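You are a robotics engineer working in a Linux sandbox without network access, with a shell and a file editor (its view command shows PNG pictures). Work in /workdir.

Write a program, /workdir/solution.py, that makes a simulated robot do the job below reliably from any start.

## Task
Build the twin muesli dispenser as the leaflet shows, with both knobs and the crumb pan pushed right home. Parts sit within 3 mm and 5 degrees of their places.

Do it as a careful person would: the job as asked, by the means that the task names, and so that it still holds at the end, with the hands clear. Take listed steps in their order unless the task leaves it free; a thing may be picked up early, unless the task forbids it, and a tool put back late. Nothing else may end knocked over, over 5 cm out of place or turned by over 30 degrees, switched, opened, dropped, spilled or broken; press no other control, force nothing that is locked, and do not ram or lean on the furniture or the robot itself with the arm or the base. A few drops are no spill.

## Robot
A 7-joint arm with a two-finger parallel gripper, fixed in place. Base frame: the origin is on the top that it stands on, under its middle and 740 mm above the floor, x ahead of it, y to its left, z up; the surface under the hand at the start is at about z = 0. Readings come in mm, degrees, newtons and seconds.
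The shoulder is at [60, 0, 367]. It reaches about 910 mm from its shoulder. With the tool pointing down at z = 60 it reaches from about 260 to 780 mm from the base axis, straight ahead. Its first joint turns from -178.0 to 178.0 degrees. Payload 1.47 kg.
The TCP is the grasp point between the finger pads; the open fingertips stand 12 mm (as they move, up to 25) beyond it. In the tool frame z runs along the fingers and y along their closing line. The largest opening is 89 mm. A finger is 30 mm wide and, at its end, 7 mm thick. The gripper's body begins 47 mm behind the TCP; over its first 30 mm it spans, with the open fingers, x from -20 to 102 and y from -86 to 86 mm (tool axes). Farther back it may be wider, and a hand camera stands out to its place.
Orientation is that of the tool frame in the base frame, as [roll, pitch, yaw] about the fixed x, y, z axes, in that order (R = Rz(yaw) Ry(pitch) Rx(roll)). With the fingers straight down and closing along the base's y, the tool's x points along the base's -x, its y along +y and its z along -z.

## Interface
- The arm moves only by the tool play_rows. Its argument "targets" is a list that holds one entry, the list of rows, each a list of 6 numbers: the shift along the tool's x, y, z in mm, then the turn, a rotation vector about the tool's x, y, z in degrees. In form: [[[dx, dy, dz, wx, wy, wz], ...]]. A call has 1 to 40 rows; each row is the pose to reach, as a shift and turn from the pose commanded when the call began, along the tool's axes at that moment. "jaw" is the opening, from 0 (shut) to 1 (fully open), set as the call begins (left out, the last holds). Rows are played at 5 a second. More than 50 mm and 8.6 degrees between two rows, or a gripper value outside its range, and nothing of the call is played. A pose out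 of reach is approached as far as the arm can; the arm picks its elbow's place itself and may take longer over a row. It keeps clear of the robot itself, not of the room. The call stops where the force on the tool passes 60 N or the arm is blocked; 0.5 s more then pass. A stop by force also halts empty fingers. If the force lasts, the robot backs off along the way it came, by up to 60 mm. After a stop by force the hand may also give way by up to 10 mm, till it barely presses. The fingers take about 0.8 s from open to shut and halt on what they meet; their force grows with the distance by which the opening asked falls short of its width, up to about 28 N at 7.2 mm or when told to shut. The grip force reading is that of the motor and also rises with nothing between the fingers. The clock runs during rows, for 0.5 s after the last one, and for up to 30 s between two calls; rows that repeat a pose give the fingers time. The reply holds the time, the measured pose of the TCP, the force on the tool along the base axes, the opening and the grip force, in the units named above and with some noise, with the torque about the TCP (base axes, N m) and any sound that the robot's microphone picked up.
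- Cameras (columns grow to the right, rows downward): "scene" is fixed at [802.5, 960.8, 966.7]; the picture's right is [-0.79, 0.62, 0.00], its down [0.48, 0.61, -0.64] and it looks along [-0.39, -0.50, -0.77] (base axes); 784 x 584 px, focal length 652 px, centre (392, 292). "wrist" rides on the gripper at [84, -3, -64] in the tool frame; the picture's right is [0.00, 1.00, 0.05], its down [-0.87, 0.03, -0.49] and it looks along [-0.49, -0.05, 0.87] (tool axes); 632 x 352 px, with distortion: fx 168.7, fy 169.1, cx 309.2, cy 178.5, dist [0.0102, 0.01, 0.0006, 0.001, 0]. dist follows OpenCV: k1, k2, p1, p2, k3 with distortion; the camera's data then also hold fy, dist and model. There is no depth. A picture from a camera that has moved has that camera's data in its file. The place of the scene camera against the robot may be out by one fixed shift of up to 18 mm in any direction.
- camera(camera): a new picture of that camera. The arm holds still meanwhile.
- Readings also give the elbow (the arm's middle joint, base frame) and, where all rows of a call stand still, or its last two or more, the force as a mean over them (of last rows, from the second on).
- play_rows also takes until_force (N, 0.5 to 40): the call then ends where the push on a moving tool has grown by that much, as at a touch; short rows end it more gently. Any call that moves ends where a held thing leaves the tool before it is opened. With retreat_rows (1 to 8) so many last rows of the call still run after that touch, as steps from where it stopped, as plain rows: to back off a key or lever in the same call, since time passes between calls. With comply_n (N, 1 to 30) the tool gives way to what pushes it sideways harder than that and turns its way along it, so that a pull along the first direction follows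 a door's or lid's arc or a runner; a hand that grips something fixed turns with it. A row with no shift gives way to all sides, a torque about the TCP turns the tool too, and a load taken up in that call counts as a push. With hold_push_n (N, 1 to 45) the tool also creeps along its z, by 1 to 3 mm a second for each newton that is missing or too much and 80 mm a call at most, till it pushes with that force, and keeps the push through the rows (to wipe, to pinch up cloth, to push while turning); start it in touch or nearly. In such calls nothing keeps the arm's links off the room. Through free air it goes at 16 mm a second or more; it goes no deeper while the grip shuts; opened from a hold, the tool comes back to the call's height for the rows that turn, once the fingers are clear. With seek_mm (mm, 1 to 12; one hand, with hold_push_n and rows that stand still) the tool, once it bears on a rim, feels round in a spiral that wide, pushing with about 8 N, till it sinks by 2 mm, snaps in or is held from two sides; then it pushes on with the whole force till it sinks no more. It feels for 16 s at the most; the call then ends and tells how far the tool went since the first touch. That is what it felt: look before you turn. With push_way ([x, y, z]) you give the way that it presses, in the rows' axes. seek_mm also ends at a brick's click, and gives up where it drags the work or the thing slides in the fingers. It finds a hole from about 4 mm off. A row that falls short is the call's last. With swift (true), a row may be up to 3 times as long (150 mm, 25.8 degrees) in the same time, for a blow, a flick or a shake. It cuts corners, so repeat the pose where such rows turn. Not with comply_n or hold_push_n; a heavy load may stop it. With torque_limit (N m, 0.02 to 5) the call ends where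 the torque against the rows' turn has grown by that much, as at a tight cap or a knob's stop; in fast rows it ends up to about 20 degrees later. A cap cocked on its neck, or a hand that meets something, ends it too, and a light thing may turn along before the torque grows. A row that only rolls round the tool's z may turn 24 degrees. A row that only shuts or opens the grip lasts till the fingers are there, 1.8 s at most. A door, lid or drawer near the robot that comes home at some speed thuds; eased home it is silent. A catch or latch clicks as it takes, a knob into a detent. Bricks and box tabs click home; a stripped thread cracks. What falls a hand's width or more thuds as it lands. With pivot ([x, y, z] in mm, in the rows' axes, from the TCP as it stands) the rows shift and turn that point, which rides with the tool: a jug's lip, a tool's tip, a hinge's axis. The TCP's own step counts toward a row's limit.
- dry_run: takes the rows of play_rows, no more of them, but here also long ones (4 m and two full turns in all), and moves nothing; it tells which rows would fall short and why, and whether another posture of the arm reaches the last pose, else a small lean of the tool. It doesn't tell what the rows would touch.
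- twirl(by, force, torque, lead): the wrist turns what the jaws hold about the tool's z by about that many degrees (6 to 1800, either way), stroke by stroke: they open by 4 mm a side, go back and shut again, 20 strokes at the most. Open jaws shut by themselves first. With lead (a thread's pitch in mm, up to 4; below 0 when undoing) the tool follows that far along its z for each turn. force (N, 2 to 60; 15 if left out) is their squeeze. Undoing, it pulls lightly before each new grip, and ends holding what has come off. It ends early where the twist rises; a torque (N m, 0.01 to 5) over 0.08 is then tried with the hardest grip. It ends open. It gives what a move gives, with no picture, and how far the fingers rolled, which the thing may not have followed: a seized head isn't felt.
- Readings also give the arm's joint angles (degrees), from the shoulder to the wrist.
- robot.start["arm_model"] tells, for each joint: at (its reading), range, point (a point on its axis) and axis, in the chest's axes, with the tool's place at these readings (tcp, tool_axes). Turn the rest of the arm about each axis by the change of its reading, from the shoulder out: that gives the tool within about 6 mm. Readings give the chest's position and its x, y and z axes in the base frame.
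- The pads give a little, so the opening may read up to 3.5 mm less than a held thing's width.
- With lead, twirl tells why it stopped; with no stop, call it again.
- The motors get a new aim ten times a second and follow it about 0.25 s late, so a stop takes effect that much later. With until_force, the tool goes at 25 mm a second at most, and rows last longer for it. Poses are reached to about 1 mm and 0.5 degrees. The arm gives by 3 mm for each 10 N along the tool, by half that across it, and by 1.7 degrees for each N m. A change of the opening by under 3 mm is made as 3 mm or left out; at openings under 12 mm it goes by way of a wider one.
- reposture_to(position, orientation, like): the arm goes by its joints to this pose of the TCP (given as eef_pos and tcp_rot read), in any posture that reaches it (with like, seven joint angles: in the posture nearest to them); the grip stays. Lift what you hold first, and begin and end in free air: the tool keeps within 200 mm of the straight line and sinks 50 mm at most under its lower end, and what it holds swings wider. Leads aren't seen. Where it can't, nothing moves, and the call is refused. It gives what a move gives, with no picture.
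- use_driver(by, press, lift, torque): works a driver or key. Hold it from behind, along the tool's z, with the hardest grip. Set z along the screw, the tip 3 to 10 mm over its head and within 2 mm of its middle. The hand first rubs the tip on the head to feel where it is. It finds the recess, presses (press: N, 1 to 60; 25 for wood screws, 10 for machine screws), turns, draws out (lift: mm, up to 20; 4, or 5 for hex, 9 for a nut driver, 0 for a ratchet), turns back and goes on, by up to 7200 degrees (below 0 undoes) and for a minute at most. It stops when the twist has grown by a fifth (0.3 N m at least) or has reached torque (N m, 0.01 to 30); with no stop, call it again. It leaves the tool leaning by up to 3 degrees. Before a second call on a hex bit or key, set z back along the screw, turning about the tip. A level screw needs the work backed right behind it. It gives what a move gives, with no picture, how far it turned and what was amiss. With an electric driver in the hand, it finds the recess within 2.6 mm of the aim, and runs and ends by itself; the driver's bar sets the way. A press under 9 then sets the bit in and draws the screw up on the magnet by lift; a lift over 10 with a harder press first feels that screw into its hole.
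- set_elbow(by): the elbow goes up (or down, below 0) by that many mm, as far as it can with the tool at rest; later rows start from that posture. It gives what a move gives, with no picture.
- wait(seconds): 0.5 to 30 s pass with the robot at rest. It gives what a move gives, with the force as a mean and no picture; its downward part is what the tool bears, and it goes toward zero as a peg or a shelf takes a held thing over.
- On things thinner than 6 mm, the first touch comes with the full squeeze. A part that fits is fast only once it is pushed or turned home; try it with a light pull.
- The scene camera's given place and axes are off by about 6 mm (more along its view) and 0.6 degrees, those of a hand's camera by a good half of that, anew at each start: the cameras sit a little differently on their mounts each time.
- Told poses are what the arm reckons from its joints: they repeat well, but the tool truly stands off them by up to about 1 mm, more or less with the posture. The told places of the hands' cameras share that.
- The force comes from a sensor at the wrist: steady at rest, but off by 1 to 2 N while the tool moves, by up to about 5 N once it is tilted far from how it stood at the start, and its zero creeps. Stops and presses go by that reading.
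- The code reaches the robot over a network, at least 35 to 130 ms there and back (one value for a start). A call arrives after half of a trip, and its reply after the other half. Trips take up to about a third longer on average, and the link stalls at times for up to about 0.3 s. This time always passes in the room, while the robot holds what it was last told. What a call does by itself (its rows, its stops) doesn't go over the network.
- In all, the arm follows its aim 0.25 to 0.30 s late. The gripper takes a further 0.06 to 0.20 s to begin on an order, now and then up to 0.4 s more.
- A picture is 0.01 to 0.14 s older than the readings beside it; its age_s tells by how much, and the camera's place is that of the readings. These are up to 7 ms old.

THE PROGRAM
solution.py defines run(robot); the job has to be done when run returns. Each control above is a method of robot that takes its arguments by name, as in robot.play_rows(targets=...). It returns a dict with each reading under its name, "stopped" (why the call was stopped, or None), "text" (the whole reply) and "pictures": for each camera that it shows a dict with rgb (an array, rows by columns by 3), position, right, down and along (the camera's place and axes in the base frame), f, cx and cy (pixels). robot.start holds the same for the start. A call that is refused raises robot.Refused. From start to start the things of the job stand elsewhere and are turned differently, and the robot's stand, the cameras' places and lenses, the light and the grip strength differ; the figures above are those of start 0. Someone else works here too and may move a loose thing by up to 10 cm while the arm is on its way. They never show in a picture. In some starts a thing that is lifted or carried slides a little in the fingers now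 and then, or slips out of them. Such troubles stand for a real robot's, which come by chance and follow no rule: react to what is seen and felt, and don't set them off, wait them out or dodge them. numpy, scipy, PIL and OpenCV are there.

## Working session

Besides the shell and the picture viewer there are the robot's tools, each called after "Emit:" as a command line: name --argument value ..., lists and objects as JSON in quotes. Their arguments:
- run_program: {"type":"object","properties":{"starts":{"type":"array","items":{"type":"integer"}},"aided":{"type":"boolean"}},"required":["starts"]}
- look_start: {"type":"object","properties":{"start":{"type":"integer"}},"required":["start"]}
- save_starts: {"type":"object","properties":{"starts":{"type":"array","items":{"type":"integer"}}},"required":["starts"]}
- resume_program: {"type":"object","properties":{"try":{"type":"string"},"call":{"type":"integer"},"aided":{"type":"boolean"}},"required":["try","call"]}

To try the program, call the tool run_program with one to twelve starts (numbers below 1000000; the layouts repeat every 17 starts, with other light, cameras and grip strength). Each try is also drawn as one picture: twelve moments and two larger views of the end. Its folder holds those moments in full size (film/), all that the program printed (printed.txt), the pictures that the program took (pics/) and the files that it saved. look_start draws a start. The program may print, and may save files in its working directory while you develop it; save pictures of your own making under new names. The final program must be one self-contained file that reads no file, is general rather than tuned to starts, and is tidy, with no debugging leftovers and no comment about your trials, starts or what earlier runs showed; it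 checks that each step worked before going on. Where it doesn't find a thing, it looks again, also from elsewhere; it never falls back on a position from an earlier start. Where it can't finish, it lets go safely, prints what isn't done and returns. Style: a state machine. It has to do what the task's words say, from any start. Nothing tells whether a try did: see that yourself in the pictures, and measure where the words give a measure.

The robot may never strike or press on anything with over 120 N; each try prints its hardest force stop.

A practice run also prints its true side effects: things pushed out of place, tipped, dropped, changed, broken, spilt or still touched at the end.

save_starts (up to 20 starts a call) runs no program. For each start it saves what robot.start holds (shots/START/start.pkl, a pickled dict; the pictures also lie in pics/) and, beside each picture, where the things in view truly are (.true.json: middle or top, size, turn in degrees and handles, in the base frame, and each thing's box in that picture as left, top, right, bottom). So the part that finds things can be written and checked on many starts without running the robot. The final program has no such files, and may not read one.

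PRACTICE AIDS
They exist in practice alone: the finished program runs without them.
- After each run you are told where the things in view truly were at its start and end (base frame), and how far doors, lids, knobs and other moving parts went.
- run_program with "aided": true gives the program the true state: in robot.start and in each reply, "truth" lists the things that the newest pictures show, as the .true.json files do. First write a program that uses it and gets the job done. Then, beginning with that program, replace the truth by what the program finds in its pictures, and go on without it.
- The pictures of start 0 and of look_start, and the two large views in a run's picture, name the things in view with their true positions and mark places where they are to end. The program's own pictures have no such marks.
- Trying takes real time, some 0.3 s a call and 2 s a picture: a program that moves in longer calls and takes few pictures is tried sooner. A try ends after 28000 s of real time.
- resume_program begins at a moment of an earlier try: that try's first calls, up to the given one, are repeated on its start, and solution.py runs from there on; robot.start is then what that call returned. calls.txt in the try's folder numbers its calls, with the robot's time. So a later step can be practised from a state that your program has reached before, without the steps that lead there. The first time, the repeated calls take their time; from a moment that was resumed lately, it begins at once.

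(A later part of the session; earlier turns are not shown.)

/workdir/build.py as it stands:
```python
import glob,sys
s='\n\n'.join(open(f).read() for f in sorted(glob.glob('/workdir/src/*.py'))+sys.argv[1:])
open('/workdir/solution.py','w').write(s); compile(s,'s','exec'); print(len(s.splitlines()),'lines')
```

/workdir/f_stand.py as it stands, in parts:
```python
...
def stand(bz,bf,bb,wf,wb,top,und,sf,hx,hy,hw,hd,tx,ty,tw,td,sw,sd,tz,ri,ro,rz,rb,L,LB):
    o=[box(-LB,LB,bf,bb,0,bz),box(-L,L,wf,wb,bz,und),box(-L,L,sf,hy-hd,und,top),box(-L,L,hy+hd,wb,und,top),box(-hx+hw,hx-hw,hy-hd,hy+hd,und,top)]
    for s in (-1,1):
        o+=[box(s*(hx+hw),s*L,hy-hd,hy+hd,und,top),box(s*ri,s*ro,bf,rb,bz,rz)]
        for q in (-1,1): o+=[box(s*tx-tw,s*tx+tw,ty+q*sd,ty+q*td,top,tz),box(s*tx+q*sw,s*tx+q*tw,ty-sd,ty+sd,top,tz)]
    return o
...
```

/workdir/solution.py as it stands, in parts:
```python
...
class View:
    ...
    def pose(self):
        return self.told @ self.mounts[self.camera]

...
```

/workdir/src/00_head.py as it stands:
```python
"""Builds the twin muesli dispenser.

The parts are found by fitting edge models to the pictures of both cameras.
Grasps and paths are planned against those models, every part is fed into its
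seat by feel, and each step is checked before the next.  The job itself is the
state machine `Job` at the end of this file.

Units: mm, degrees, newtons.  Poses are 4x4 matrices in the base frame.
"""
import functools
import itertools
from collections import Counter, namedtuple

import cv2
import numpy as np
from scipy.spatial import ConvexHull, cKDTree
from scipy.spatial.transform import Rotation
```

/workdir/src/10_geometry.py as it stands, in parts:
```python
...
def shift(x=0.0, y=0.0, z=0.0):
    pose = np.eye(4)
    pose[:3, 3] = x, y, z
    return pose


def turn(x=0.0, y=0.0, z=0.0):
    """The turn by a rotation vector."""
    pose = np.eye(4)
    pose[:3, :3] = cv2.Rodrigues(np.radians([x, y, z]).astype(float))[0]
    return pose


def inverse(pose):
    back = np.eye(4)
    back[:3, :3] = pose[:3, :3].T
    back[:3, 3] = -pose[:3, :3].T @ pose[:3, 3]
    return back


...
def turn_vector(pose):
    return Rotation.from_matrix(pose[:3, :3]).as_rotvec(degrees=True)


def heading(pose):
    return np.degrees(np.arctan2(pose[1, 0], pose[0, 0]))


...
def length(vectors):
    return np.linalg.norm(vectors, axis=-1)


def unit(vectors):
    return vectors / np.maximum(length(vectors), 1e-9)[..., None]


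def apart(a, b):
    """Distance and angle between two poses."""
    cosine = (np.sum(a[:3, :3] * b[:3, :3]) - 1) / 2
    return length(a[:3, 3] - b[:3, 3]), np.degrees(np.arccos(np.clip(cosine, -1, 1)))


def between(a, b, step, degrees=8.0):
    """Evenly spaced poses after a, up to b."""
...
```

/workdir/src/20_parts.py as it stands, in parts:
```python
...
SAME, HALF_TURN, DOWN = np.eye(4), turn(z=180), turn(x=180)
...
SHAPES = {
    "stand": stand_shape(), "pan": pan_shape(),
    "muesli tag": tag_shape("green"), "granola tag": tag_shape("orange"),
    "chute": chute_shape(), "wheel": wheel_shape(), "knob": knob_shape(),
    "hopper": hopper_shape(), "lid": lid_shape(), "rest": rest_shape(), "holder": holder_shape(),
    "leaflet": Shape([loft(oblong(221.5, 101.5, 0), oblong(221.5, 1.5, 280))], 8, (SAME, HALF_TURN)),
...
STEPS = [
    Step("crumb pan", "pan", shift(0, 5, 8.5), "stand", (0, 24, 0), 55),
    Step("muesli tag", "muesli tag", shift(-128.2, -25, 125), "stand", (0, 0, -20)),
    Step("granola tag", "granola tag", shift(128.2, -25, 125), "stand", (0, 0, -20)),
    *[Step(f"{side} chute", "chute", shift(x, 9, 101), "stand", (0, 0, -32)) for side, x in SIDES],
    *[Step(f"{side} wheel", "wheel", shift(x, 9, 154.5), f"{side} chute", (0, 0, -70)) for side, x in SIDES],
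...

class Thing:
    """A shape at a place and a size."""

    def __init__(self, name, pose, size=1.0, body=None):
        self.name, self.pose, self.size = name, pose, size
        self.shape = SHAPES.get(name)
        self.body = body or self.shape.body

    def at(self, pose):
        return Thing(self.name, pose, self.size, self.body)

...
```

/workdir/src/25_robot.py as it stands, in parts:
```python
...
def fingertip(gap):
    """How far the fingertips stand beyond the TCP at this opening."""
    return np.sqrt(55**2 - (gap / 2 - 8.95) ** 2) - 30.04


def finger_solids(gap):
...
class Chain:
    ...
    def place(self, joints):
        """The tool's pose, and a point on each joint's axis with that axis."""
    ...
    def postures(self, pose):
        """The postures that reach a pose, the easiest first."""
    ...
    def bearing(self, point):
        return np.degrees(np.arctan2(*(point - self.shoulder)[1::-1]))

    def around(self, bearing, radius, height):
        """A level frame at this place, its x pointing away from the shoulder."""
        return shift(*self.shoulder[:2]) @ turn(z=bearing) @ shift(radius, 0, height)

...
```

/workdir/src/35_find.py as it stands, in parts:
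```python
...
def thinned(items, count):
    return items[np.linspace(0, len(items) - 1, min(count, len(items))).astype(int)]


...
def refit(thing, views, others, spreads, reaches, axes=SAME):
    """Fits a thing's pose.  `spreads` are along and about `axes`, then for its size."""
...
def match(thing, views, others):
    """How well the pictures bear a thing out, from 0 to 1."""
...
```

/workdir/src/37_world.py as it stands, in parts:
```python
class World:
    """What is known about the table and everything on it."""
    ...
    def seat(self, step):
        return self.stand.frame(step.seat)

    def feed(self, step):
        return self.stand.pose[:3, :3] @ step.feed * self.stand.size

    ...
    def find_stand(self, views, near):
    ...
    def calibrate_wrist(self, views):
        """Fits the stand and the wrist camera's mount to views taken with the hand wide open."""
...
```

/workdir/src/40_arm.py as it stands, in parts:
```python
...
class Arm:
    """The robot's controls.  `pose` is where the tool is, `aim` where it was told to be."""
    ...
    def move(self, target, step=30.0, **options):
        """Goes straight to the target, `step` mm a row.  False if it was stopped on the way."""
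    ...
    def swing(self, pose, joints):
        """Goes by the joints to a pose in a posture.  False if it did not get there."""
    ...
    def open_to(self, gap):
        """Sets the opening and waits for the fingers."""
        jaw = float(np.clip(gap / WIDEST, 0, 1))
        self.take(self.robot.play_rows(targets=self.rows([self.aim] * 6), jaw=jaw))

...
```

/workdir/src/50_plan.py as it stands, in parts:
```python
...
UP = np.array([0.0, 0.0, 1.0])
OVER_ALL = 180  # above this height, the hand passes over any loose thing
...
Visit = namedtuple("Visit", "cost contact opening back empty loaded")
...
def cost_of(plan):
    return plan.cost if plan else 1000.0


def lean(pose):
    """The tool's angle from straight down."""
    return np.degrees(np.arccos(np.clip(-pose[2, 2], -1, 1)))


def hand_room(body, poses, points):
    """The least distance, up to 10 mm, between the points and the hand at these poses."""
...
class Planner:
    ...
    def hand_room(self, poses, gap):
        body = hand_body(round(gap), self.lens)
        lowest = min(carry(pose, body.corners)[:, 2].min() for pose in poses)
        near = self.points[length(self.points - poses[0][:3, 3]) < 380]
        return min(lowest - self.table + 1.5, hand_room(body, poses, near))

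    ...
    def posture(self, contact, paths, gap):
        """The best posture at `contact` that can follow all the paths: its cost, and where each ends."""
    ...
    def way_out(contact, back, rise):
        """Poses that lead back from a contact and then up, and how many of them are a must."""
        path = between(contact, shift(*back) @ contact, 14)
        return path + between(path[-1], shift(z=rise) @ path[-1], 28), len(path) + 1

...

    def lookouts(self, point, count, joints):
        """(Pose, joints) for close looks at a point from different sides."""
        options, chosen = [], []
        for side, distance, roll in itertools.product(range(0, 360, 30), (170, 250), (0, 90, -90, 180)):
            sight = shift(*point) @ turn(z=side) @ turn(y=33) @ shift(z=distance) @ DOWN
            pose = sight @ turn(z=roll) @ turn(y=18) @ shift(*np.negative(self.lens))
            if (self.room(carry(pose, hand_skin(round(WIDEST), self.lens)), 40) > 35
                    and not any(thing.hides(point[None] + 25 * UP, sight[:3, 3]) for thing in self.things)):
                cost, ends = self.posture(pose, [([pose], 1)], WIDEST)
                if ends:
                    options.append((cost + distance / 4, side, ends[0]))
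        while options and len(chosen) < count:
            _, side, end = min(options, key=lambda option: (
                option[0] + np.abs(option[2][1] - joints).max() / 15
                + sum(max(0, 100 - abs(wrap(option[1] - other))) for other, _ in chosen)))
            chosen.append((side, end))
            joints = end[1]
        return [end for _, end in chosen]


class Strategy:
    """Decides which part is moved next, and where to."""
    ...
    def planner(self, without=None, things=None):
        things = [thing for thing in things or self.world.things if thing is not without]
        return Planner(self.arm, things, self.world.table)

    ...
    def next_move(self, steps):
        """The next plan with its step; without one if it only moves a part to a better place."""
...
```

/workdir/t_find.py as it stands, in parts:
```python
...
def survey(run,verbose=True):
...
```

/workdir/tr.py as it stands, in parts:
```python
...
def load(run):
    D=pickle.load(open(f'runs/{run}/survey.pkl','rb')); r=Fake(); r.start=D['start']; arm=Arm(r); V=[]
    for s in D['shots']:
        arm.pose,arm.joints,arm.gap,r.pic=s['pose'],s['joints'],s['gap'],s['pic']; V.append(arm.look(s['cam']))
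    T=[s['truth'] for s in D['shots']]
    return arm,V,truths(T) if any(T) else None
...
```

```bash
cd /workdir && cat x_survey.py dev.py tr.py t_find.py t_plan.py mont.py; ls
```

```text
import pickle
np.set_printoptions(precision=1,suppress=True,linewidth=200)
def run(robot):
    arm=Arm(robot); c=arm.chain; shots=[]; truth={}
    def shot(cam):
        o=robot.camera(camera=cam); shots.append(dict(cam=cam,pic=o['pictures'][cam],pose=arm.pose,joints=arm.joints,gap=arm.gap,truth=o.get('truth')))
        for t in o.get('truth') or []: truth[t['name']]=t
    def go(p,h):
        b=c.bearing(p); r=np.clip(length((p-c.shoulder)[:2]),300,660)
        T=c.around(b,r,340)@turn(z=h-b)@DOWN; q=c.postures(T)[0]; q0=arm.joints
        n=int(abs(q[0]-q0[0])//60)+1
        for k in range(1,n+1):
            qq=q0+(q-q0)*k/n; ok=arm.swing(T if k==n else c.place(qq)[0],qq)
            if not ok or abs(arm.joints-qq).max()>8: print(ok,arm.stopped,qq,arm.joints-qq)
    sc=robot.start['pictures']['scene']; hit=sc['position']-sc['along']*sc['position'][2]/sc['along'][2]; b0=c.bearing(hit); r0=length((hit-c.shoulder)[:2])
    arm.move(shift(z=max(0,360-arm.pose[2,3]))@arm.aim)
    for b in (b0-15,b0+10): go(c.around(b,r0+20,0)[:3,3],b); shot('wrist')
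    s=truth['dispenser stand']; S=shift(*s['centre'])@turn(z=s['yaw'])
    for k,(x,y) in enumerate([(100,130),(400,-60),(200,-130),(-20,-130),(-230,-130),(-430,-80)]):
        go(carry(S,(x,y,0)),s['yaw']-90); shot('wrist')
        if k in (0,5): shot('scene')
    pickle.dump(dict(start=robot.start,shots=shots),open('survey.pkl','wb'))
import glob,pickle,json,os,sys,time,types
import numpy as np, cv2
from mont import mont
np.set_printoptions(precision=2,suppress=True,linewidth=200)
def source(): return '\n\n'.join(open(f).read() for f in sorted(glob.glob('/workdir/src/*.py')))
for _f in sorted(glob.glob('/workdir/src/*.py')): exec(compile(open(_f).read(),_f,'exec'),globals())
def loadpic(png):
    d={k:(np.array(v) if isinstance(v,list) else v) for k,v in json.load(open(png[:-4]+'.json')).items()}
    d['rgb']=cv2.imread(png)[:,:,::-1].copy(); return d
def draw(view,things,others=(),s=2,crop=None,pad=25,col=(0,255,255)):
    im=cv2.resize(view.rgb[:,:,::-1],None,fx=s,fy=s,interpolation=cv2.INTER_CUBIC); al=[]
    for t in things:
        _,px,n=view.edge_points(t,others); al.append(px)
        for p in ((px+.5)*s-.5).round().astype(int): im[p[1]:p[1]+1+(s>2.5),p[0]:p[0]+1+(s>2.5)]=col
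    al=np.vstack(al) if al else []
    if crop and len(al):
        lo=np.maximum(al.min(0)-pad,0); hi=al.max(0)+pad
        im=im[int(lo[1]*s):int(hi[1]*s),int(lo[0]*s):int(hi[0]*s)]
    return im
def drawfit(view,things,others=(),size=420,pad=12):
    al=np.vstack([view.edge_points(t,others)[1] for t in things])
    if not len(al): return np.zeros((10,10,3),np.uint8)
    return draw(view,things,others,min(6,size/(np.ptp(al,axis=0).max()+2*pad)),True,pad)
from dev import *
NAMES={'crumb pan':'pan','paddle wheel':'wheel','portion knob':'knob','hopper lid':'lid','dispenser stand':'stand','parts rest':'rest','hopper holder':'holder'}
def true_thing(t,size):
    n=NAMES.get(t['name'],t['name'])
    if n not in SHAPES: return None
    R=turn(z=t['yaw'])
    if n=='leaflet': size=t['size'][0]/443
    if n=='hopper' and t['tilt']>45:
        h=t['foot_top_z'][1]-t['foot_top_z'][0]; R=R@(turn(x=-90) if h<98*size else turn(y=90))
    if n=='holder' and t['tilt']>100: R=R@DOWN
    return Thing(n,shift(*t['centre'])@R@shift(*-SHAPES[n].body.middle*size),size)
def truths(lists):
    T={}
    for l in lists:
        for t in l or []: T[(t['name'],round(t['centre'][0]/30),round(t['centre'][1]/30))]=t
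    size=[t for t in T.values() if 'stand' in t['name']][0]['size'][0]/320
    out=[]
    for t in T.values():
        x=true_thing(t,size)
        if x and not any(o.name==x.name and length(o.middle-x.middle)<10 for o in out): out.append(x)
    return out
class Fake:
    def camera(s,camera): return dict(pictures={camera:s.pic})
def load(run):
    D=pickle.load(open(f'runs/{run}/survey.pkl','rb')); r=Fake(); r.start=D['start']; arm=Arm(r); V=[]
    for s in D['shots']:
        arm.pose,arm.joints,arm.gap,r.pic=s['pose'],s['joints'],s['gap'],s['pic']; V.append(arm.look(s['cam']))
    T=[s['truth'] for s in D['shots']]
    return arm,V,truths(T) if any(T) else None
def err(t,T):
    c=[x for x in T if x.name==t.name]
    if not c: return np.full(3,999.),999
    x=min(c,key=lambda x:length(x.middle-t.middle))
    return t.middle-x.middle,min(apart(t.pose@w,x.pose)[1] for w in t.shape.twins)
def loadw(run):
    arm,V,T=load(run); L,m=pickle.load(open(f'runs/{run}/world.pkl','rb')); arm.mounts.update(m)
    w=World(arm.mounts); w.things=[Thing(*x) for x in L]; w.stand=w.things[0]; return arm,V,T,w
def patch(v,t,size=150,pad=1.25):
    p=v.project(t.middle)[0]; r=max(length(v.project(t.world(t.body.corners))[0]-p).max()*pad,8); k=size/2/r
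    return cv2.warpAffine(v.rgb[:,:,::-1],np.array([[k,0,size/2-k*p[0]],[0,k,size/2-k*p[1]]]),(size,size),flags=cv2.INTER_CUBIC)
def topview(things,centre,half=260,size=420,extra=()):
    im=np.full((size,size,3),255,np.uint8); k=size/2/half
    P=lambda p:np.rint(np.stack([(p[:,1]-centre[1])*k+size/2,(p[:,0]-centre[0])*k+size/2],1)).astype(np.int32)
    col=dict(chute=(0,0,220),wheel=(220,80,0),hopper=(180,180,0),rest=(0,150,200),holder=(0,150,200),hand=(0,160,0))
    for t in [PEDESTAL,*things,*extra]:
        for s in t.body.solids: cv2.polylines(im,[cv2.convexHull(P(t.world(s)))],True,col.get(t.name,(60,60,60)),1,cv2.LINE_AA)
    cv2.circle(im,tuple(map(int,P(np.array([[60.,0]]))[0])),int(50*k),(0,0,0),2); return im
def world_of(i):
    g=sorted(glob.glob(f'runs/*_start{i}/survey.pkl'))
    if g: arm,V,T=load(g[0].split('/')[1])
    else:
        r=Fake(); r.start=pickle.load(open(f'shots/{i}/start.pkl','rb')); arm=Arm(r)
        T=truths([json.load(open(f))['things'] for f in glob.glob(f'shots/{i}/pics/*.true.json')])
    st=[t for t in T if t.name=='stand'][0]
    for t in T:
        if i%17==8 and t.name=='hopper' and t.pose[2,2]<.5: t.pose=shift(*t.middle)@HALF_TURN@shift(*-t.middle)@t.pose
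    if not any(t.name=='leaflet' for t in T): T.append(Thing('leaflet',st.pose@shift(378,289),1))
    return arm,T,st
from tr import *
def survey(run,verbose=True):
    arm,V,T=load(run); c=arm.chain; SC=[v for v in V if v.camera=='scene']; sc=SC[0]; W=[v for v in V if v.camera=='wrist']
    hit=sc.eye-sc.told[:3,2]*sc.eye[2]/sc.told[2,2]; t=time.time()
    w=World(arm.mounts); w.find_stand(V[:2],hit); w.calibrate_wrist(W)
    e,a=err(w.stand,T); print(run,'stand',e,round(a,1),round(w.stand.size-T[0].size,3),'t',round(time.time()-t),end=' | ')
    def rep(n):
        k=w.STOCK[n]; E=[err(g,T) for s,g in w.log[:k]]
        print(n[:4],' '.join(f"{s*100:.0f}"+('' if length(e)<3.5 and a<4 else '?' if a==999 else f'({length(e):.0f},{a:.0f})') for (s,g),(e,a) in zip(w.log,E)),'/',' '.join(f"{s*100:.0f}" for s,g in w.log[k:k+1]),end=' | ')
    for n in ('chute','wheel','pan'): w.find(n,W); rep(n)
    w.calibrate_scene(SC); print('sc',round(match(w.stand,SC,w.things),2),end=' | ')
    w.find_leaflet(V); rep('leaflet')
    for n in w.missing():
        if n!='leaflet': w.find(n,V); rep(n)
    print('t',round(time.time()-t),flush=True)
    pickle.dump(([(x.name,x.pose,x.size) for x in w.things],arm.mounts),open(f'runs/{run}/world.pkl','wb'))
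    return arm,V,T,w
if __name__=='__main__':
    for r in sys.argv[1:]: survey(r if '_' in r else f'011_start{r}')
from tr import *
for i in map(int,sys.argv[1:]):
    arm,T,st=world_of(i); w=World(arm.mounts); w.stand,w.things=st,T; w.footprints=[t.world(t.body.corners) for t in T]; q=arm.joints; t0=time.time(); print(i,end=': ')
    S=Strategy(arm,w)
    for n in range(20):
        steps=[s for s in STEPS if s.label not in w.seated]
        if not steps: break
        r,step=S.next_move(steps)
        if r:
            p=r.part
            a=S.planner().route(q,r.pick.empty[1],r.pick.opening,np.zeros((0,3)))
            b=S.planner(p).route(r.pick.loaded[1],r.put.loaded[1],r.width,p.at(inverse(r.hold)).world(thinned(p.shape.skin,300))); q=r.put.empty[1]
            if r.cost>30 or not a or not b or not step: print(('' if step else 'PARK ')+f"{p.name[:4]} {r.cost:.0f}(w{r.width/p.size:.0f} L{lean(r.pick.contact):.0f},{lean(r.put.contact):.0f};{r.pick.cost:.0f},{r.put.cost:.0f} j5 {r.pick.empty[1][4]:.0f})",f"[{len(a) if a else 'X'}{len(b) if b else 'X'}]",end=' ')
        else: step=steps[0]; p=w.loose(step.part)[0]; print(step.part,'NONE',end=' ')
        if step: p.pose=w.seat(step); w.seated[step.label]=p
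        else: p.pose=r.goal
    print('t',round(time.time()-t0),flush=True)
import sys,cv2,numpy as np
def mont(ims,cols,out,s=1.0,labels=None):
    ims=[cv2.imread(i) if isinstance(i,str) else i for i in ims]
    ims=[cv2.resize(i,None,fx=s,fy=s,interpolation=cv2.INTER_AREA if s<1 else cv2.INTER_CUBIC) if s!=1 else i.copy() for i in ims]
    h=max(i.shape[0] for i in ims);w=max(i.shape[1] for i in ims)
    rows=(len(ims)+cols-1)//cols
    M=np.zeros((rows*h,cols*w,3),np.uint8)
    for k,i in enumerate(ims):
        if i.ndim==2: i=cv2.cvtColor(i,cv2.COLOR_GRAY2BGR)
        if labels: cv2.putText(i,str(labels[k]),(4,16),0,0.55,(0,255,255),2)
        M[k//cols*h:k//cols*h+i.shape[0],k%cols*w:k%cols*w+i.shape[1]]=i
    cv2.imwrite(out,M)
if __name__=='__main__':
    mont(sys.argv[4:],int(sys.argv[2]),sys.argv[1],float(sys.argv[3]),[a.split('/')[-1][:3] for a in sys.argv[4:]])
a.txt
b.txt
base.py
build.py
crop.py
dev.py
f_more.py
f_parts.py
f_stand.py
m14.pkl
mont.py
pics
runs
shapefit.py
shots
solution.py
src
start0
t.py
t_find.py
t_plan.py
tr.py
truemounts.pkl
v
x_survey.py
```

View /workdir/start0/pics/000_scene.png

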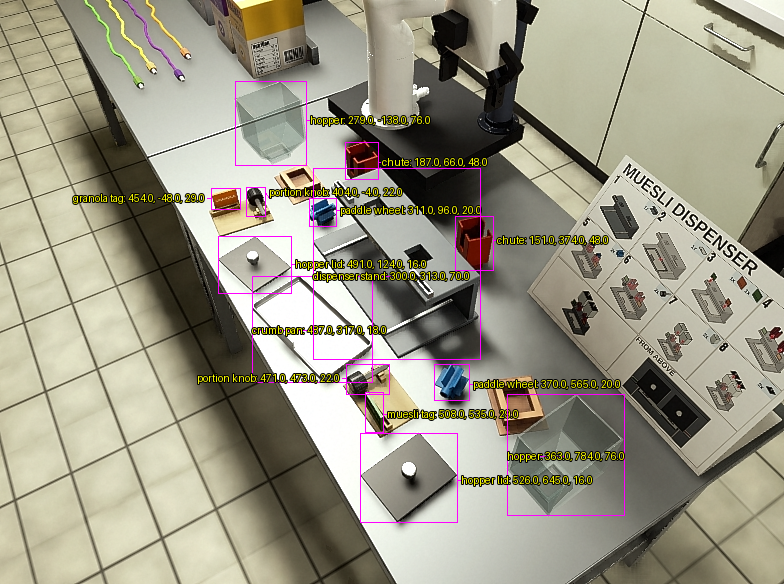

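```bash
cd /workdir && df -h . | tail -1 && du -sh runs && ls runs | tail -5 && ls runs/011_start0 runs/011_start0/pics | head -40 && python3 -c "
import pickle
D=pickle.load(open('runs/011_start0/survey.pkl','rb'))
for t in D['start']['truth'][:30]:
    if t['name'] in ('dispenser stand','crumb pan','portion knob','leaflet','hopper'): print(t)
"; grep -h "stopped" -r runs/*/printed.txt | cut -c1-220 | sort | uniq -c | sort -rn | head -8; cat runs/011_start0/calls.txt | head
```

```text
/dev/vda        252G  1.9G   80G   3% /
394M	runs
011_start5
011_start6
011_start7
011_start8
011_start9
runs/011_start0:
calls.txt
film
film.png
pics
printed.txt
solution.py
survey.pkl
world.pkl

runs/011_start0/pics:
000_scene.json
000_scene.png
000_wrist.json
000_wrist.png
003_wrist.json
003_wrist.png
006_wrist.json
006_wrist.png
008_wrist.json
008_wrist.png
009_scene.json
009_scene.png
011_wrist.json
011_wrist.png
013_wrist.json
013_wrist.png
016_wrist.json
016_wrist.png
018_wrist.json
018_wrist.png
020_wrist.json
020_wrist.png
021_scene.json
021_scene.png
{'name': 'crumb pan', 'centre': [487.0, 317.0, 18.0], 'size': [215.0, 113.0, 37.0], 'yaw': 94.0, 'tilt': 0, 'foot_top_z': [0.0, 36.0]}
{'name': 'portion knob', 'centre': [404.0, -4.0, 22.0], 'size': [33.0, 33.0, 74.0], 'yaw': -13.0, 'tilt': 90, 'foot_top_z': [6.0, 38.0]}
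{'name': 'hopper', 'centre': [279.0, -138.0, 76.0], 'size': [113.0, 87.0, 153.0], 'yaw': 178.0, 'tilt': 0, 'foot_top_z': [0.0, 152.0]}
{'name': 'portion knob', 'centre': [471.0, 473.0, 22.0], 'size': [33.0, 33.0, 74.0], 'yaw': 86.0, 'tilt': 90, 'foot_top_z': [6.0, 38.0]}
{'name': 'hopper', 'centre': [363.0, 784.0, 76.0], 'size': [113.0, 87.0, 153.0], 'yaw': 178.0, 'tilt': 0, 'foot_top_z': [0.0, 152.0]}
{'name': 'dispenser stand', 'centre': [300.0, 313.0, 70.0], 'size': [328.0, 174.0, 140.0], 'yaw': 84.0, 'tilt': 0, 'foot_top_z': [0.0, 140.0]}
      1 {'stopped': None, 'text': 'would fall short: row 2 (row 2: the arm is stretched; short by 116.0 mm and 0.0 degrees; no clear posture reaches the last pose from here)', 'would fall short': 'row 2 (row 2: the arm is stretc
      1 {'stopped': None, 'text': 'every row is in reach', 'every row is in reach': '', 'pictures': {}}
      1 touch5 t 37.1 err [-0.8 -0.5 23.9] [ 0.  -0.1  0.2] F [0.1, -0.4, 1.2] q [ 65.  45.   7. 108. -10.  28.   9.] stopped in row 5: the force on the tool changed by as much as was asked; the commanded pose now lies on the ro
      1 touch30 t 45.2 err [ 0.2  0.8 23.7] [-0.1  0.  -0.5] F [0.1, 0.6, 1.7] q [ 65.  45.   7. 107. -11.  28.   9.] stopped in row 16: the force on the tool changed by as much as was asked; the commanded pose now lies on the r
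      1 touch t 31.2 err [0.  0.2 8.8] [ 0.  -0.2  0.2] F [0.1, -0.3, 0.6] q [ 65.  45.   7. 107. -10.  28.   9.] stopped in row 24: the force on the tool changed by as much as was asked; the commanded pose now lies on the row's
      1 taken dict_keys(['stopped', 'text', 'taken', 'truth', 'pictures'])
      1 stopped in row 5: the force on the tool changed by as much as was asked; the commanded pose now lies on the row's line, as far along as the tool got
      1 stopped in row 24: the force on the tool changed by as much as was asked; the commanded pose now lies on the row's line, as far along as the tool got
1 1.0 s play_rows
2 4.1 s reposture_to
3 4.2 s camera
4 6.3 s reposture_to
5 6.4 s camera
6 9.6 s reposture_to
7 9.7 s camera
8 9.8 s camera
9 11.9 s reposture_to
10 12.0 s camera
```

```bash
cd /workdir && python3 - <<'E'
import re
p='src/50_plan.py'; s=open(p).read()
s=s.replace('''    def lookouts(self, point, count, joints):''','''    def push(self, point, stroke):
        """How the shut fingertips can come to a point and push it on by a level stroke."""
        way, options = unit(stroke), []
        for side, tilt, roll in itertools.product((0, -20, 20, -40, 40), (10, 20, 30, 45, 60), (0, 90, 180, 270)):
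            tool = turn(z=np.degrees(np.arctan2(way[1], way[0])) + side) @ turn(y=-tilt) @ DOWN @ turn(z=roll)
            corners = carry(tool, np.vstack(finger_solids(0)))
            foremost = corners[corners @ way > (corners @ way).max() - 0.1].mean(0)
            if foremost @ tool[:3, 2] > fingertip(0) - 5:
                options.append((abs(side) + tilt / 2, shift(*point - foremost) @ tool))
        best = None
        for cost, contact in sorted(options, key=lambda option: option[0]):
            ahead = between(contact, shift(*stroke) @ contact, 14)
            empty = self.way_out(contact, -15 * way, max(60, OVER_ALL + 20 + self.table - contact[2, 3]))
            room = self.hand_room(ahead + [contact] + empty[0], 0) if cost < cost_of(best) else 0
            if room > 3:
                strain, ends = self.posture(contact, (empty, (ahead, len(ahead))), 0)
                cost += strain + max(0, 9 - room) ** 2
                if cost < cost_of(best):
                    best = Visit(cost, contact, 0, -15 * way, *ends)
        return best

    def lookouts(self, point, count, joints):''')
open(p,'w').write(s)
p='src/00_head.py'; s=open(p).read()
s=s.replace("import functools","import enum\nimport functools"); open(p,'w').write(s)
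p='src/20_parts.py'; s=open(p).read()
s=s.replace('''

class Thing:''','''
# The parts that are pushed home, and the point on each that takes the push.
PUSH_POINTS = {"pan": (0, -55, 20), "knob": (0, 0, 0)}


class Thing:''');open(p,'w').write(s)
E
cat > src/60_job.py <<'E'
# --------------------------------------------------------------------------
# The job
# --------------------------------------------------------------------------

State = enum.Enum("State", "SURVEY SEARCH PLAN APPROACH GRASP CARRY INSERT RELEASE PUSH CHECK "
                           "RECOVER FINISH DONE")


class Stuck(Exception):
    """A move that cannot be made, or was cut short."""


class Job:
    """The state machine.  Each state is a method that returns the next state."""

    def __init__(self, robot):
        self.arm = Arm(robot)
        self.world = World(self.arm.mounts)
        self.strategy = Strategy(self.arm, self.world)
        self.plan = self.step = self.part = None
        self.hold = None  # the tool's pose on the part, while it is held

    def run(self):
        state = State.SURVEY
        while state is not State.DONE:
            try:
                state = getattr(self, state.name.lower())()
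            except Stuck as trouble:
                print(f"{state.name}: {trouble}")
                state = State.RECOVER

    # ---- moves that the states share

    def look(self):
        if self.hold is not None:
            self.part.pose = self.arm.pose @ inverse(self.hold)
        return self.arm.look("wrist")

    def go(self, target, step=30.0, **options):
        if not self.arm.move(target, step, **options):
            raise Stuck(self.arm.stopped)

    def travel(self, pose, joints):
        """Goes to a pose in free air, round everything that is known."""
        arm, held, load = self.arm, None, np.zeros((0, 3))
        if self.hold is not None:
            held = self.part
            load = held.at(inverse(self.hold)).world(thinned(held.shape.skin, 300))
        route = self.strategy.planner(held).route(arm.joints, joints, arm.gap, load)
        if not route:
            raise Stuck("there is no clear way")
        for start, end in zip([arm.joints, *route], route):
            for stop in np.linspace(start, end, int(np.abs((end - start) / (50, 50, 50, 50, 60, 60, 120)).max()) + 2)[1:]:
                if not arm.swing(pose if np.allclose(stop, joints) else arm.chain.place(stop)[0], stop):
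                    raise Stuck(arm.stopped)

    def settle(self, target):
        """Makes up for the play in the joints."""
        for _ in range(3):
            error = target @ inverse(self.arm.pose)
            if max(apart(target, self.arm.pose)) > 0.3:
                self.go(error @ self.arm.aim, 4)

    # ---- the states

    def survey(self):
        return State.PLAN

    def plan_move(self):
        steps = [step for step in STEPS if step.label not in self.world.seated]
        if not steps:
            return State.FINISH
        self.plan, self.step = self.strategy.next_move(steps)
        if not self.plan:
            return State.FINISH
        self.part = self.plan.part
        return State.APPROACH

    def approach(self):
        arm, part, pick, things = self.arm, self.part, self.plan.pick, self.world.things
        self.travel(*pick.empty)
        arm.open_to(pick.opening)
        views = [self.look()]
        self.go(shift(*pick.back) @ pick.contact)
        views.append(self.look())
        refit(part, views, things, (3, 3, 0.7, 0, 0, 3), (6, 4, 3, 2, 1.5))
        contact = part.pose @ self.plan.take
        self.go(shift(*pick.back * 0.7) @ contact, 10)
        self.settle(shift(*pick.back * 0.7) @ contact)
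        self.go(shift(*-pick.back * 0.7) @ arm.aim, 4, until_force=5)
        return State.GRASP

    def grasp(self):
        arm, part = self.arm, self.part
        arm.open_to(0)
        self.hold = self.plan.hold
        self.go(shift(z=30) @ arm.aim, 5)
        self.look()
        self.go(self.plan.pick.loaded[0], 20)
        return State.CARRY

    def carry(self):
        arm, part, put, world = self.arm, self.part, self.plan.put, self.world
        self.feed = world.feed(self.step) if self.step else -20 * UP
        self.travel(*put.loaded)
        views = [self.look()]
        refit(part, views, world.things, (2, 0.5, 2, 0.7, 3, 0.7), (6, 4, 3, 2, 1.5), arm.pose)
        self.hold = inverse(part.pose) @ arm.pose
        self.go(shift(*-self.feed) @ self.plan.goal @ self.hold, 15)
        views.append(self.look())
        refit(part, views[1:], world.things, (2, 0.5, 2, 0.7, 3, 0.7), (4, 3, 2, 1.5), arm.pose)
        self.hold = inverse(part.pose) @ arm.pose
        self.settle(shift(*-self.feed) @ self.plan.goal @ self.hold)
        return State.INSERT

    def insert(self):
        arm, way = self.arm, unit(self.feed)
        target = self.plan.goal @ self.hold
        beyond = 0 if self.step and self.step.short else 5
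        arm.move(shift(*self.feed + beyond * way) @ arm.aim, 2, until_force=8)
        self.short = (target - arm.pose)[:3, 3] @ way
        return State.RELEASE

    def release(self):
        arm, put = self.arm, self.plan.put
        self.part.pose, self.hold = arm.pose @ inverse(self.hold), None
        arm.open_to(put.opening)
        self.go(shift(*put.back) @ arm.aim, 10)
        self.views = [self.look()]
        self.go(put.empty[0])
        return State.PUSH if self.step and self.step.part in PUSH_POINTS else State.CHECK

    def push(self):
        arm, part, way = self.arm, self.part, unit(self.feed)
        point = part.world(PUSH_POINTS[part.name])
        home = part.at(self.world.seat(self.step)).world(PUSH_POINTS[part.name])
        stroke = max(1, (home - point) @ way) * way
        push = self.strategy.planner(part).push(home - stroke, stroke)
        arm.open_to(0)
        self.travel(*push.empty)
        self.go(shift(*push.back) @ push.contact, 20)
        self.go(shift(*push.back) @ push.contact, 20)
        end = shift(*stroke) @ push.contact
        arm.move(shift(*way * 3) @ end, 2, until_force=8)
        for _ in range(8):
            arm.move(shift(*way) @ arm.aim, 1)
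            print('   push', round((end - arm.pose)[:3, 3] @ way, 1), arm.force @ self.world.stand.pose[:3, :3])
            if length(arm.force) > 42:
                break
        self.go(shift(*-15 * way) @ arm.aim, 5)
        self.look()
        self.go(shift(*push.back) @ push.contact, 20)
        self.go(push.empty[0])
        return State.CHECK

    def check(self):
        if self.step:
            self.part.pose = self.world.seat(self.step)
            self.world.seated[self.step.label] = self.part
        self.look()
        return State.PLAN_MOVE

    def recover(self):
        self.look()
        return State.DONE

    def finish(self):
        return State.DONE


def run(robot):
    Job(robot).run()
E
sed -i 's/SURVEY SEARCH PLAN APPROACH/SURVEY SEARCH PLAN_MOVE APPROACH/; s/return State.PLAN$/return State.PLAN_MOVE/' src/60_job.py
cat > x_log.py <<'E'
# ---- DEV logging
import pickle,re,time
np.set_printoptions(precision=1,suppress=True,linewidth=200)
LOG=dict(shots=[]); J=[None,'']
NAMES={'crumb pan':'pan','paddle wheel':'wheel','portion knob':'knob','hopper lid':'lid','dispenser stand':'stand','parts rest':'rest','hopper holder':'holder'}
def six(T): return np.r_[T[:3,3],turn_vector(T)]
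class Spy:
    def __init__(s,r): s.r=r; s.start=r.start; s.Refused=r.Refused; s.n=0
    def __getattr__(s,k):
        def f(**a):
            s.n+=1; o=getattr(s.r,k)(**a); j=J[0]
            if k=='camera':
                w=j.world; arm=j.arm
                LOG['shots'].append(dict(n=s.n,cam=a['camera'],state=J[1],pose=arm.pose,joints=arm.joints,gap=arm.gap,truth=o.get('truth'),hold=j.hold,step=j.step and j.step.label,
                    part=w.things.index(j.part) if j.part in w.things else None,things=[(t.name,t.pose,t.size) for t in w.things],mounts=dict(arm.mounts)))
            else:
                extra={x:o[x] for x in o if x not in ('stopped','text','clock','eef_pos','tcp_rot','force','wrist_torque','finger_gap','grip_force','joint angles','elbow','truth','pictures','chest position','chest axes') and 'mean' not in x and 'played' not in x}
                if o['stopped'] or extra: print(f'    #{s.n} {k}',(o['stopped'] or '')[:70],extra or '','F',o.get('force'))
            return o
        return f
def spy_state(name):
    f=getattr(Job,name)
    def g(s):
        J[:]=s,name; t=time.process_time(); r=f(s); a=s.arm; x=''
        if name=='plan_move' and s.plan: x=f"== {s.step.label if s.step else 'park '+s.part.name} cost {s.plan.cost:.0f} w{s.plan.width:.0f} lean {lean(s.plan.pick.contact):.0f},{lean(s.plan.put.contact):.0f}"
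        if name=='approach' and s.plan: x=f"moved {six(inverse(s.plan.pick.contact)@a.pose)}"
        if name=='grasp': x=f"gap {a.gap}"
        if name in('carry','grasp') and s.hold is not None: x+=f" hold {six(inverse(s.plan.hold)@s.hold)}"
        if name=='insert' and s.hold is not None: x=f"off {six(inverse(s.plan.goal)@a.pose@inverse(s.hold))} F {a.force}"
        print(f"#{a.robot.n} {name}>{r.name} {x}"+(f" cpu{time.process_time()-t:.0f}" if time.process_time()-t>3 else ''))
        return r
    setattr(Job,name,g)
for _s in State:
    if hasattr(Job,_s.name.lower()): spy_state(_s.name.lower())
def run(robot):
    try: Job(Spy(robot)).run()
    finally:
        LOG['start']=robot.start; pickle.dump(LOG,open('log.pkl','wb'))
E
cat > x_aid.py <<'E'
# ---- DEV aided survey
def true_thing(t,size):
    n=NAMES.get(t['name'],t['name'])
    if n not in SHAPES: return None
    R=turn(z=t['yaw'])
    if n=='leaflet': size=t['size'][0]/443
    if n=='hopper' and t['tilt']>45:
        h=t['foot_top_z'][1]-t['foot_top_z'][0]; R=R@(turn(x=-90) if h<98*size else turn(y=90))
    if n=='holder' and t['tilt']>100: R=R@DOWN
    return Thing(n,shift(*t['centre'])@R@shift(*-SHAPES[n].body.middle*size),size)
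def aided_survey(self):
    arm=self.arm; c=arm.chain; w=self.world; V=[]
    def go(p,h):
        b=c.bearing(p); r=np.clip(length((p-c.shoulder)[:2]),300,660)
        T=c.around(b,r,340)@turn(z=h-b)@DOWN; q=c.postures(T)[0]; q0=arm.joints
        n=int(abs(q[0]-q0[0])//60)+1
        for k in range(1,n+1):
            qq=q0+(q-q0)*k/n; ok=arm.swing(T if k==n else c.place(qq)[0],qq)
    sc=arm.robot.start['pictures']['scene']; hit=sc['position']-sc['along']*sc['position'][2]/sc['along'][2]; b0=c.bearing(hit); r0=length((hit-c.shoulder)[:2])
    arm.move(shift(z=max(0,360-arm.pose[2,3]))@arm.aim)
    for b in (b0-15,b0+10): go(c.around(b,r0+20,0)[:3,3],b); V.append(arm.look('wrist'))
    w.find_stand(V,hit)
    for k,(x,y) in enumerate([(100,130),(400,-60),(200,-130),(-20,-130),(-230,-130),(-430,-80)]):
        go(carry(w.stand.pose,(x,y,0)),heading(w.stand.pose)-90); V.append(arm.look('wrist'))
    arm.look('scene'); w.calibrate_wrist(V)
    for s in LOG['shots']:
        for t in s['truth']:
            x=true_thing(t,w.stand.size)
            if x and not any(o.name==x.name and length(o.middle-x.middle)<10 for o in w.things):
                if x.name=='hopper' and x.pose[2,2]<.5:
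                    x=max([x,x.at(shift(*x.middle)@HALF_TURN@shift(*-x.middle)@x.pose)],key=lambda y:match(y,V,[]))
                w.things.append(x)
    w.footprints=[t.world(t.body.corners) for t in w.things]
    return State.PLAN_MOVE
Job.survey=aided_survey
E
python3 build.py x_aid.py x_log.py
```

```text
1621 lines
```

Emit:
run_program --starts '[2]' --aided true

```text
start 2: the program ran to its end; ended at 241 s after 163 calls; force stops 0; side effects: mu chute a is still touched; picture: runs/012_start2/film.png
truly, at the start (base frame, mm): crumb pan middle [302.0, 413.0, 16.0], turned 124.0 degrees; muesli tag middle [227.0, 635.0, 26.0], turned -48.0 degrees; chute middle [236.0, 115.0, 44.0], turned 133.0 degrees; paddle wheel middle [329.0, 169.0, 18.0], turned 107.0 degrees; portion knob middle [537.0, -15.0, 20.0], turned 166.0 degrees; hopper middle [270.0, 3.0, 79.0], turned -58.0 degrees; hopper lid middle [448.0, 197.0, 15.0], turned 131.0 degrees; granola tag middle [475.0, 15.0, 26.0], turned -21.0 degrees; chute middle [22.0, 480.0, 44.0], turned -62.0 degrees; paddle wheel middle [111.0, 603.0, 18.0], turned 139.0 degrees; portion knob middle [274.0, 591.0, 20.0], turned 138.0 degrees; hopper middle [-45.0, 632.0, 70.0], turned 138.0 degrees; hopper lid middle [99.0, 753.0, 15.0], turned -86.0 degrees; parts rest middle [490.0, 1.0, 10.0], turned 161.0 degrees; hopper holder middle [270.0, 3.0, 10.0], turned 122.0 degrees; dispenser stand middle [172.0, 335.0, 65.0], turned 123.0 degrees
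truly, at the end (base frame, mm): crumb pan middle [159.0, 328.0, 26.0], turned 123.0 degrees; muesli tag middle [424.0, 366.0, 1.0], turned 85.0 degrees; chute middle [236.0, 116.0, 225.0], turned 133.0 degrees; paddle wheel middle [329.0, 169.0, 18.0], turned 107.0 degrees; portion knob middle [537.0, -15.0, 20.0], turned 166.0 degrees; hopper middle [270.0, 3.0, 79.0], turned -58.0 degrees; hopper lid middle [448.0, 197.0, 15.0], turned 131.0 degrees; granola tag middle [26.0, 588.0, 1.0], turned -23.0 degrees; chute middle [198.0, 279.0, 164.0], turned 122.0 degrees; paddle wheel middle [111.0, 603.0, 18.0], turned 139.0 degrees; portion knob middle [274.0, 591.0, 20.0], turned 138.0 degrees; hopper middle [-46.0, 632.0, 70.0], turned 138.0 degrees; hopper lid middle [99.0, 753.0, 15.0], turned -86.0 degrees; hopper holder middle [270.0, 3.0, 10.0], turned 122.0 degrees; dispenser stand middle [163.0, 330.0, 65.0], turned 123.0 degrees; parts rest middle [490.0, 1.0, 10.0], turned 161.0 degrees
rows  {"joints allow a turn about the tool's z of": [30.0, -360.0]} F [0.4, 0.0, -0.6]
    #133 play_rows  {"joints allow a turn about the tool's z of": [20.0, -330.0]} F [-0.2, -0.1, -0.4]
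#133 grasp>CARRY gap 44.4 hold [0. 0. 0. 0. 0. 0.]
    #137 play_rows  {"joints allow a turn about the tool's z of": [260.0, -160.0]} F [0.2, -0.3, -0.5]
    #139 play_rows  {"joints allow a turn about the tool's z of": [260.0, -160.0]} F [0.1, -0.1, -0.4]
#139 carry>INSERT  hold [-0.9 -0.1  1.2  0.2  1.7  0.3]
    #140 play_rows stopped in row 7: the force on the tool changed by as much as was aske {"joints allow a turn about the tool's z of": [260.0, -160.0], 'stopped in row 7': "the force on the tool changed by as much as was asked; the commanded pose now lies on the row's line, as far along as the tool got"} F [0.2, 0.0, 0.2]
#140 insert>RELEASE off [ 0.5 -1.2 23.7 -0.1 -0.   0.1] F [0.2 0.  0.2]
    #141 play_rows  {"joints allow a turn about the tool's z of": [260.0, -160.0]} F [0.3, -0.1, -0.2]
    #142 play_rows  {"joints allow a turn about the tool's z of": [260.0, -170.0]} F [0.4, 0.0, 0.0]
    #144 play_rows  {"joints allow a turn about the tool's z of": [260.0, -170.0]} F [0.1, 0.1, 0.0]
#144 release>CHECK 
#145 check>PLAN_MOVE 
#145 plan_move>APPROACH == right chute cost 26 w44 lean 15,15
    #149 play_rows  {"joints allow a turn about the tool's z of": [250.0, -120.0]} F [0.2, 0.1, 0.2]
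    #151 play_rows  {"joints allow a turn about the tool's z of": [220.0, -140.0]} F [0.3, 0.1, 0.0]
    #153 play_rows  {"joints allow a turn about the tool's z of": [240.0, -170.0]} F [0.1, 0.0, 0.2]
    #154 play_rows  {"joints allow a turn about the tool's z of": [240.0, -170.0]} F [0.4, -0.2, 0.2]
    #155 play_rows  {"joints allow a turn about the tool's z of": [240.0, -170.0]} F [0.1, -0.2, 0.0]
    #156 play_rows  {"joints allow a turn about the tool's z of": [240.0, -170.0]} F [0.4, -0.1, -0.1]
    #157 play_rows  {"joints allow a turn about the tool's z of": [240.0, -180.0]} F [0.5, -0.1, 0.3]
#157 approach>GRASP moved [-0.5  0.3  1.6  0.2  0.1 -0.6]
    #158 play_rows  {"joints allow a turn about the tool's z of": [240.0, -180.0]} F [0.6, 0.0, 0.3]
    #159 play_rows  {"joints allow a turn about the tool's z of": [250.0, -170.0]} F [0.4, -0.1, -0.5]
    #161 play_rows  {"joints allow a turn about the tool's z of": [260.0, -120.0]} F [0.1, -0.2, -0.6]
#161 grasp>CARRY gap 44.4 hold [0. 0. 0. 0. 0. 0.]
CARRY: it found no way there; nothing moved
#163 recover>DONE
```

```bash
cd /workdir; sed -i "s/and 'mean' not in x and/and 'mean' not in x and 'joints allow' not in x and 'stopped in' not in x and/" x_log.py; sed -E "s/\"joints allow a turn about the tool's z of\": \[[^]]*\],? ?//; s/'stopped in row.*got\"//" runs/012_start2/printed.txt | grep -v 'play_rows  {}' | cut -c1-230 | head -70
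```

```text
#18 survey>PLAN_MOVE  cpu4
#18 plan_move>APPROACH == crumb pan cost 11 w4 lean 0,0
#28 approach>GRASP moved [-0.4 -0.6  1.8  0.2  0.   0.3]
#32 grasp>CARRY gap 4.0 hold [0. 0. 0. 0. 0. 0.]
#39 carry>INSERT  hold [-0.3  0.7 -1.  -0.6 -0.  -0.6]
#40 insert>RELEASE off [ 0.8 -2.6  2.  -0.4 -0.4  0.1] F [ 1.7  0.2 11.9]
#44 release>PUSH 
   push -2.7 [-0.9 -2.5  0.2]
   push -2.8 [-1.2 -3.9  0.3]
   push -4.0 [-0.8 -3.8  0.3]
   push -4.4 [-0.6 -4.7  0.1]
   push -6.0 [-0.7 -4.3  0.1]
   push -6.9 [-0.5 -4.4 -0.1]
   push -7.5 [-0.5 -4.7  0.1]
   push -9.8 [-0.4 -3.6  0. ]
#61 push>CHECK 
#62 check>PLAN_MOVE 
#62 plan_move>APPROACH == muesli tag cost 2 w4 lean 0,0 cpu3
#72 approach>GRASP moved [ 0.5  0.6 -0.5  0.1  0.2 -0.2]
#76 grasp>CARRY gap 4.0 hold [0. 0. 0. 0. 0. 0.]
#84 carry>INSERT  hold [ 0.7  0.9  0.2 -0.1  0.2 -1.7]
    #85 play_rows stopped in row 14: the force on the tool changed by as much as was ask {} F [0.6, 0.0, 0.8]
#85 insert>RELEASE off [ 0.1 -0.8  0.9  0.1 -0.3  0.1] F [0.6 0.  0.8]
#89 release>CHECK 
#90 check>PLAN_MOVE 
#90 plan_move>APPROACH == granola tag cost 1 w4 lean 0,0
#100 approach>GRASP moved [ 1.2 -0.6 -0.   0.1 -0.1  0. ]
#104 grasp>CARRY gap 4.0 hold [0. 0. 0. 0. 0. 0.]
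#112 carry>INSERT  hold [-0.2  0.9  1.1  0.4 -0.4 -1.8]
#113 insert>RELEASE off [-0.9 -1.6 -4.6 -0.1  0.2 -0. ] F [2.3 1.1 0.2]
    #114 play_rows  {'heard': 'thud'} F [0.0, -0.3, 0.3]
#117 release>CHECK 
#118 check>PLAN_MOVE 
#118 plan_move>APPROACH == left chute cost 6 w44 lean 0,0
#129 approach>GRASP moved [-0.5  0.4  1.1  0.4 -0.1  0.1]
#133 grasp>CARRY gap 44.4 hold [0. 0. 0. 0. 0. 0.]
#139 carry>INSERT  hold [-0.9 -0.1  1.2  0.2  1.7  0.3]
    #140 play_rows stopped in row 7: the force on the tool changed by as much as was aske {} F [0.2, 0.0, 0.2]
#140 insert>RELEASE off [ 0.5 -1.2 23.7 -0.1 -0.   0.1] F [0.2 0.  0.2]
#144 release>CHECK 
#145 check>PLAN_MOVE 
#145 plan_move>APPROACH == right chute cost 26 w44 lean 15,15
#157 approach>GRASP moved [-0.5  0.3  1.6  0.2  0.1 -0.6]
#161 grasp>CARRY gap 44.4 hold [0. 0. 0. 0. 0. 0.]
CARRY: it found no way there; nothing moved
#163 recover>DONE 
```

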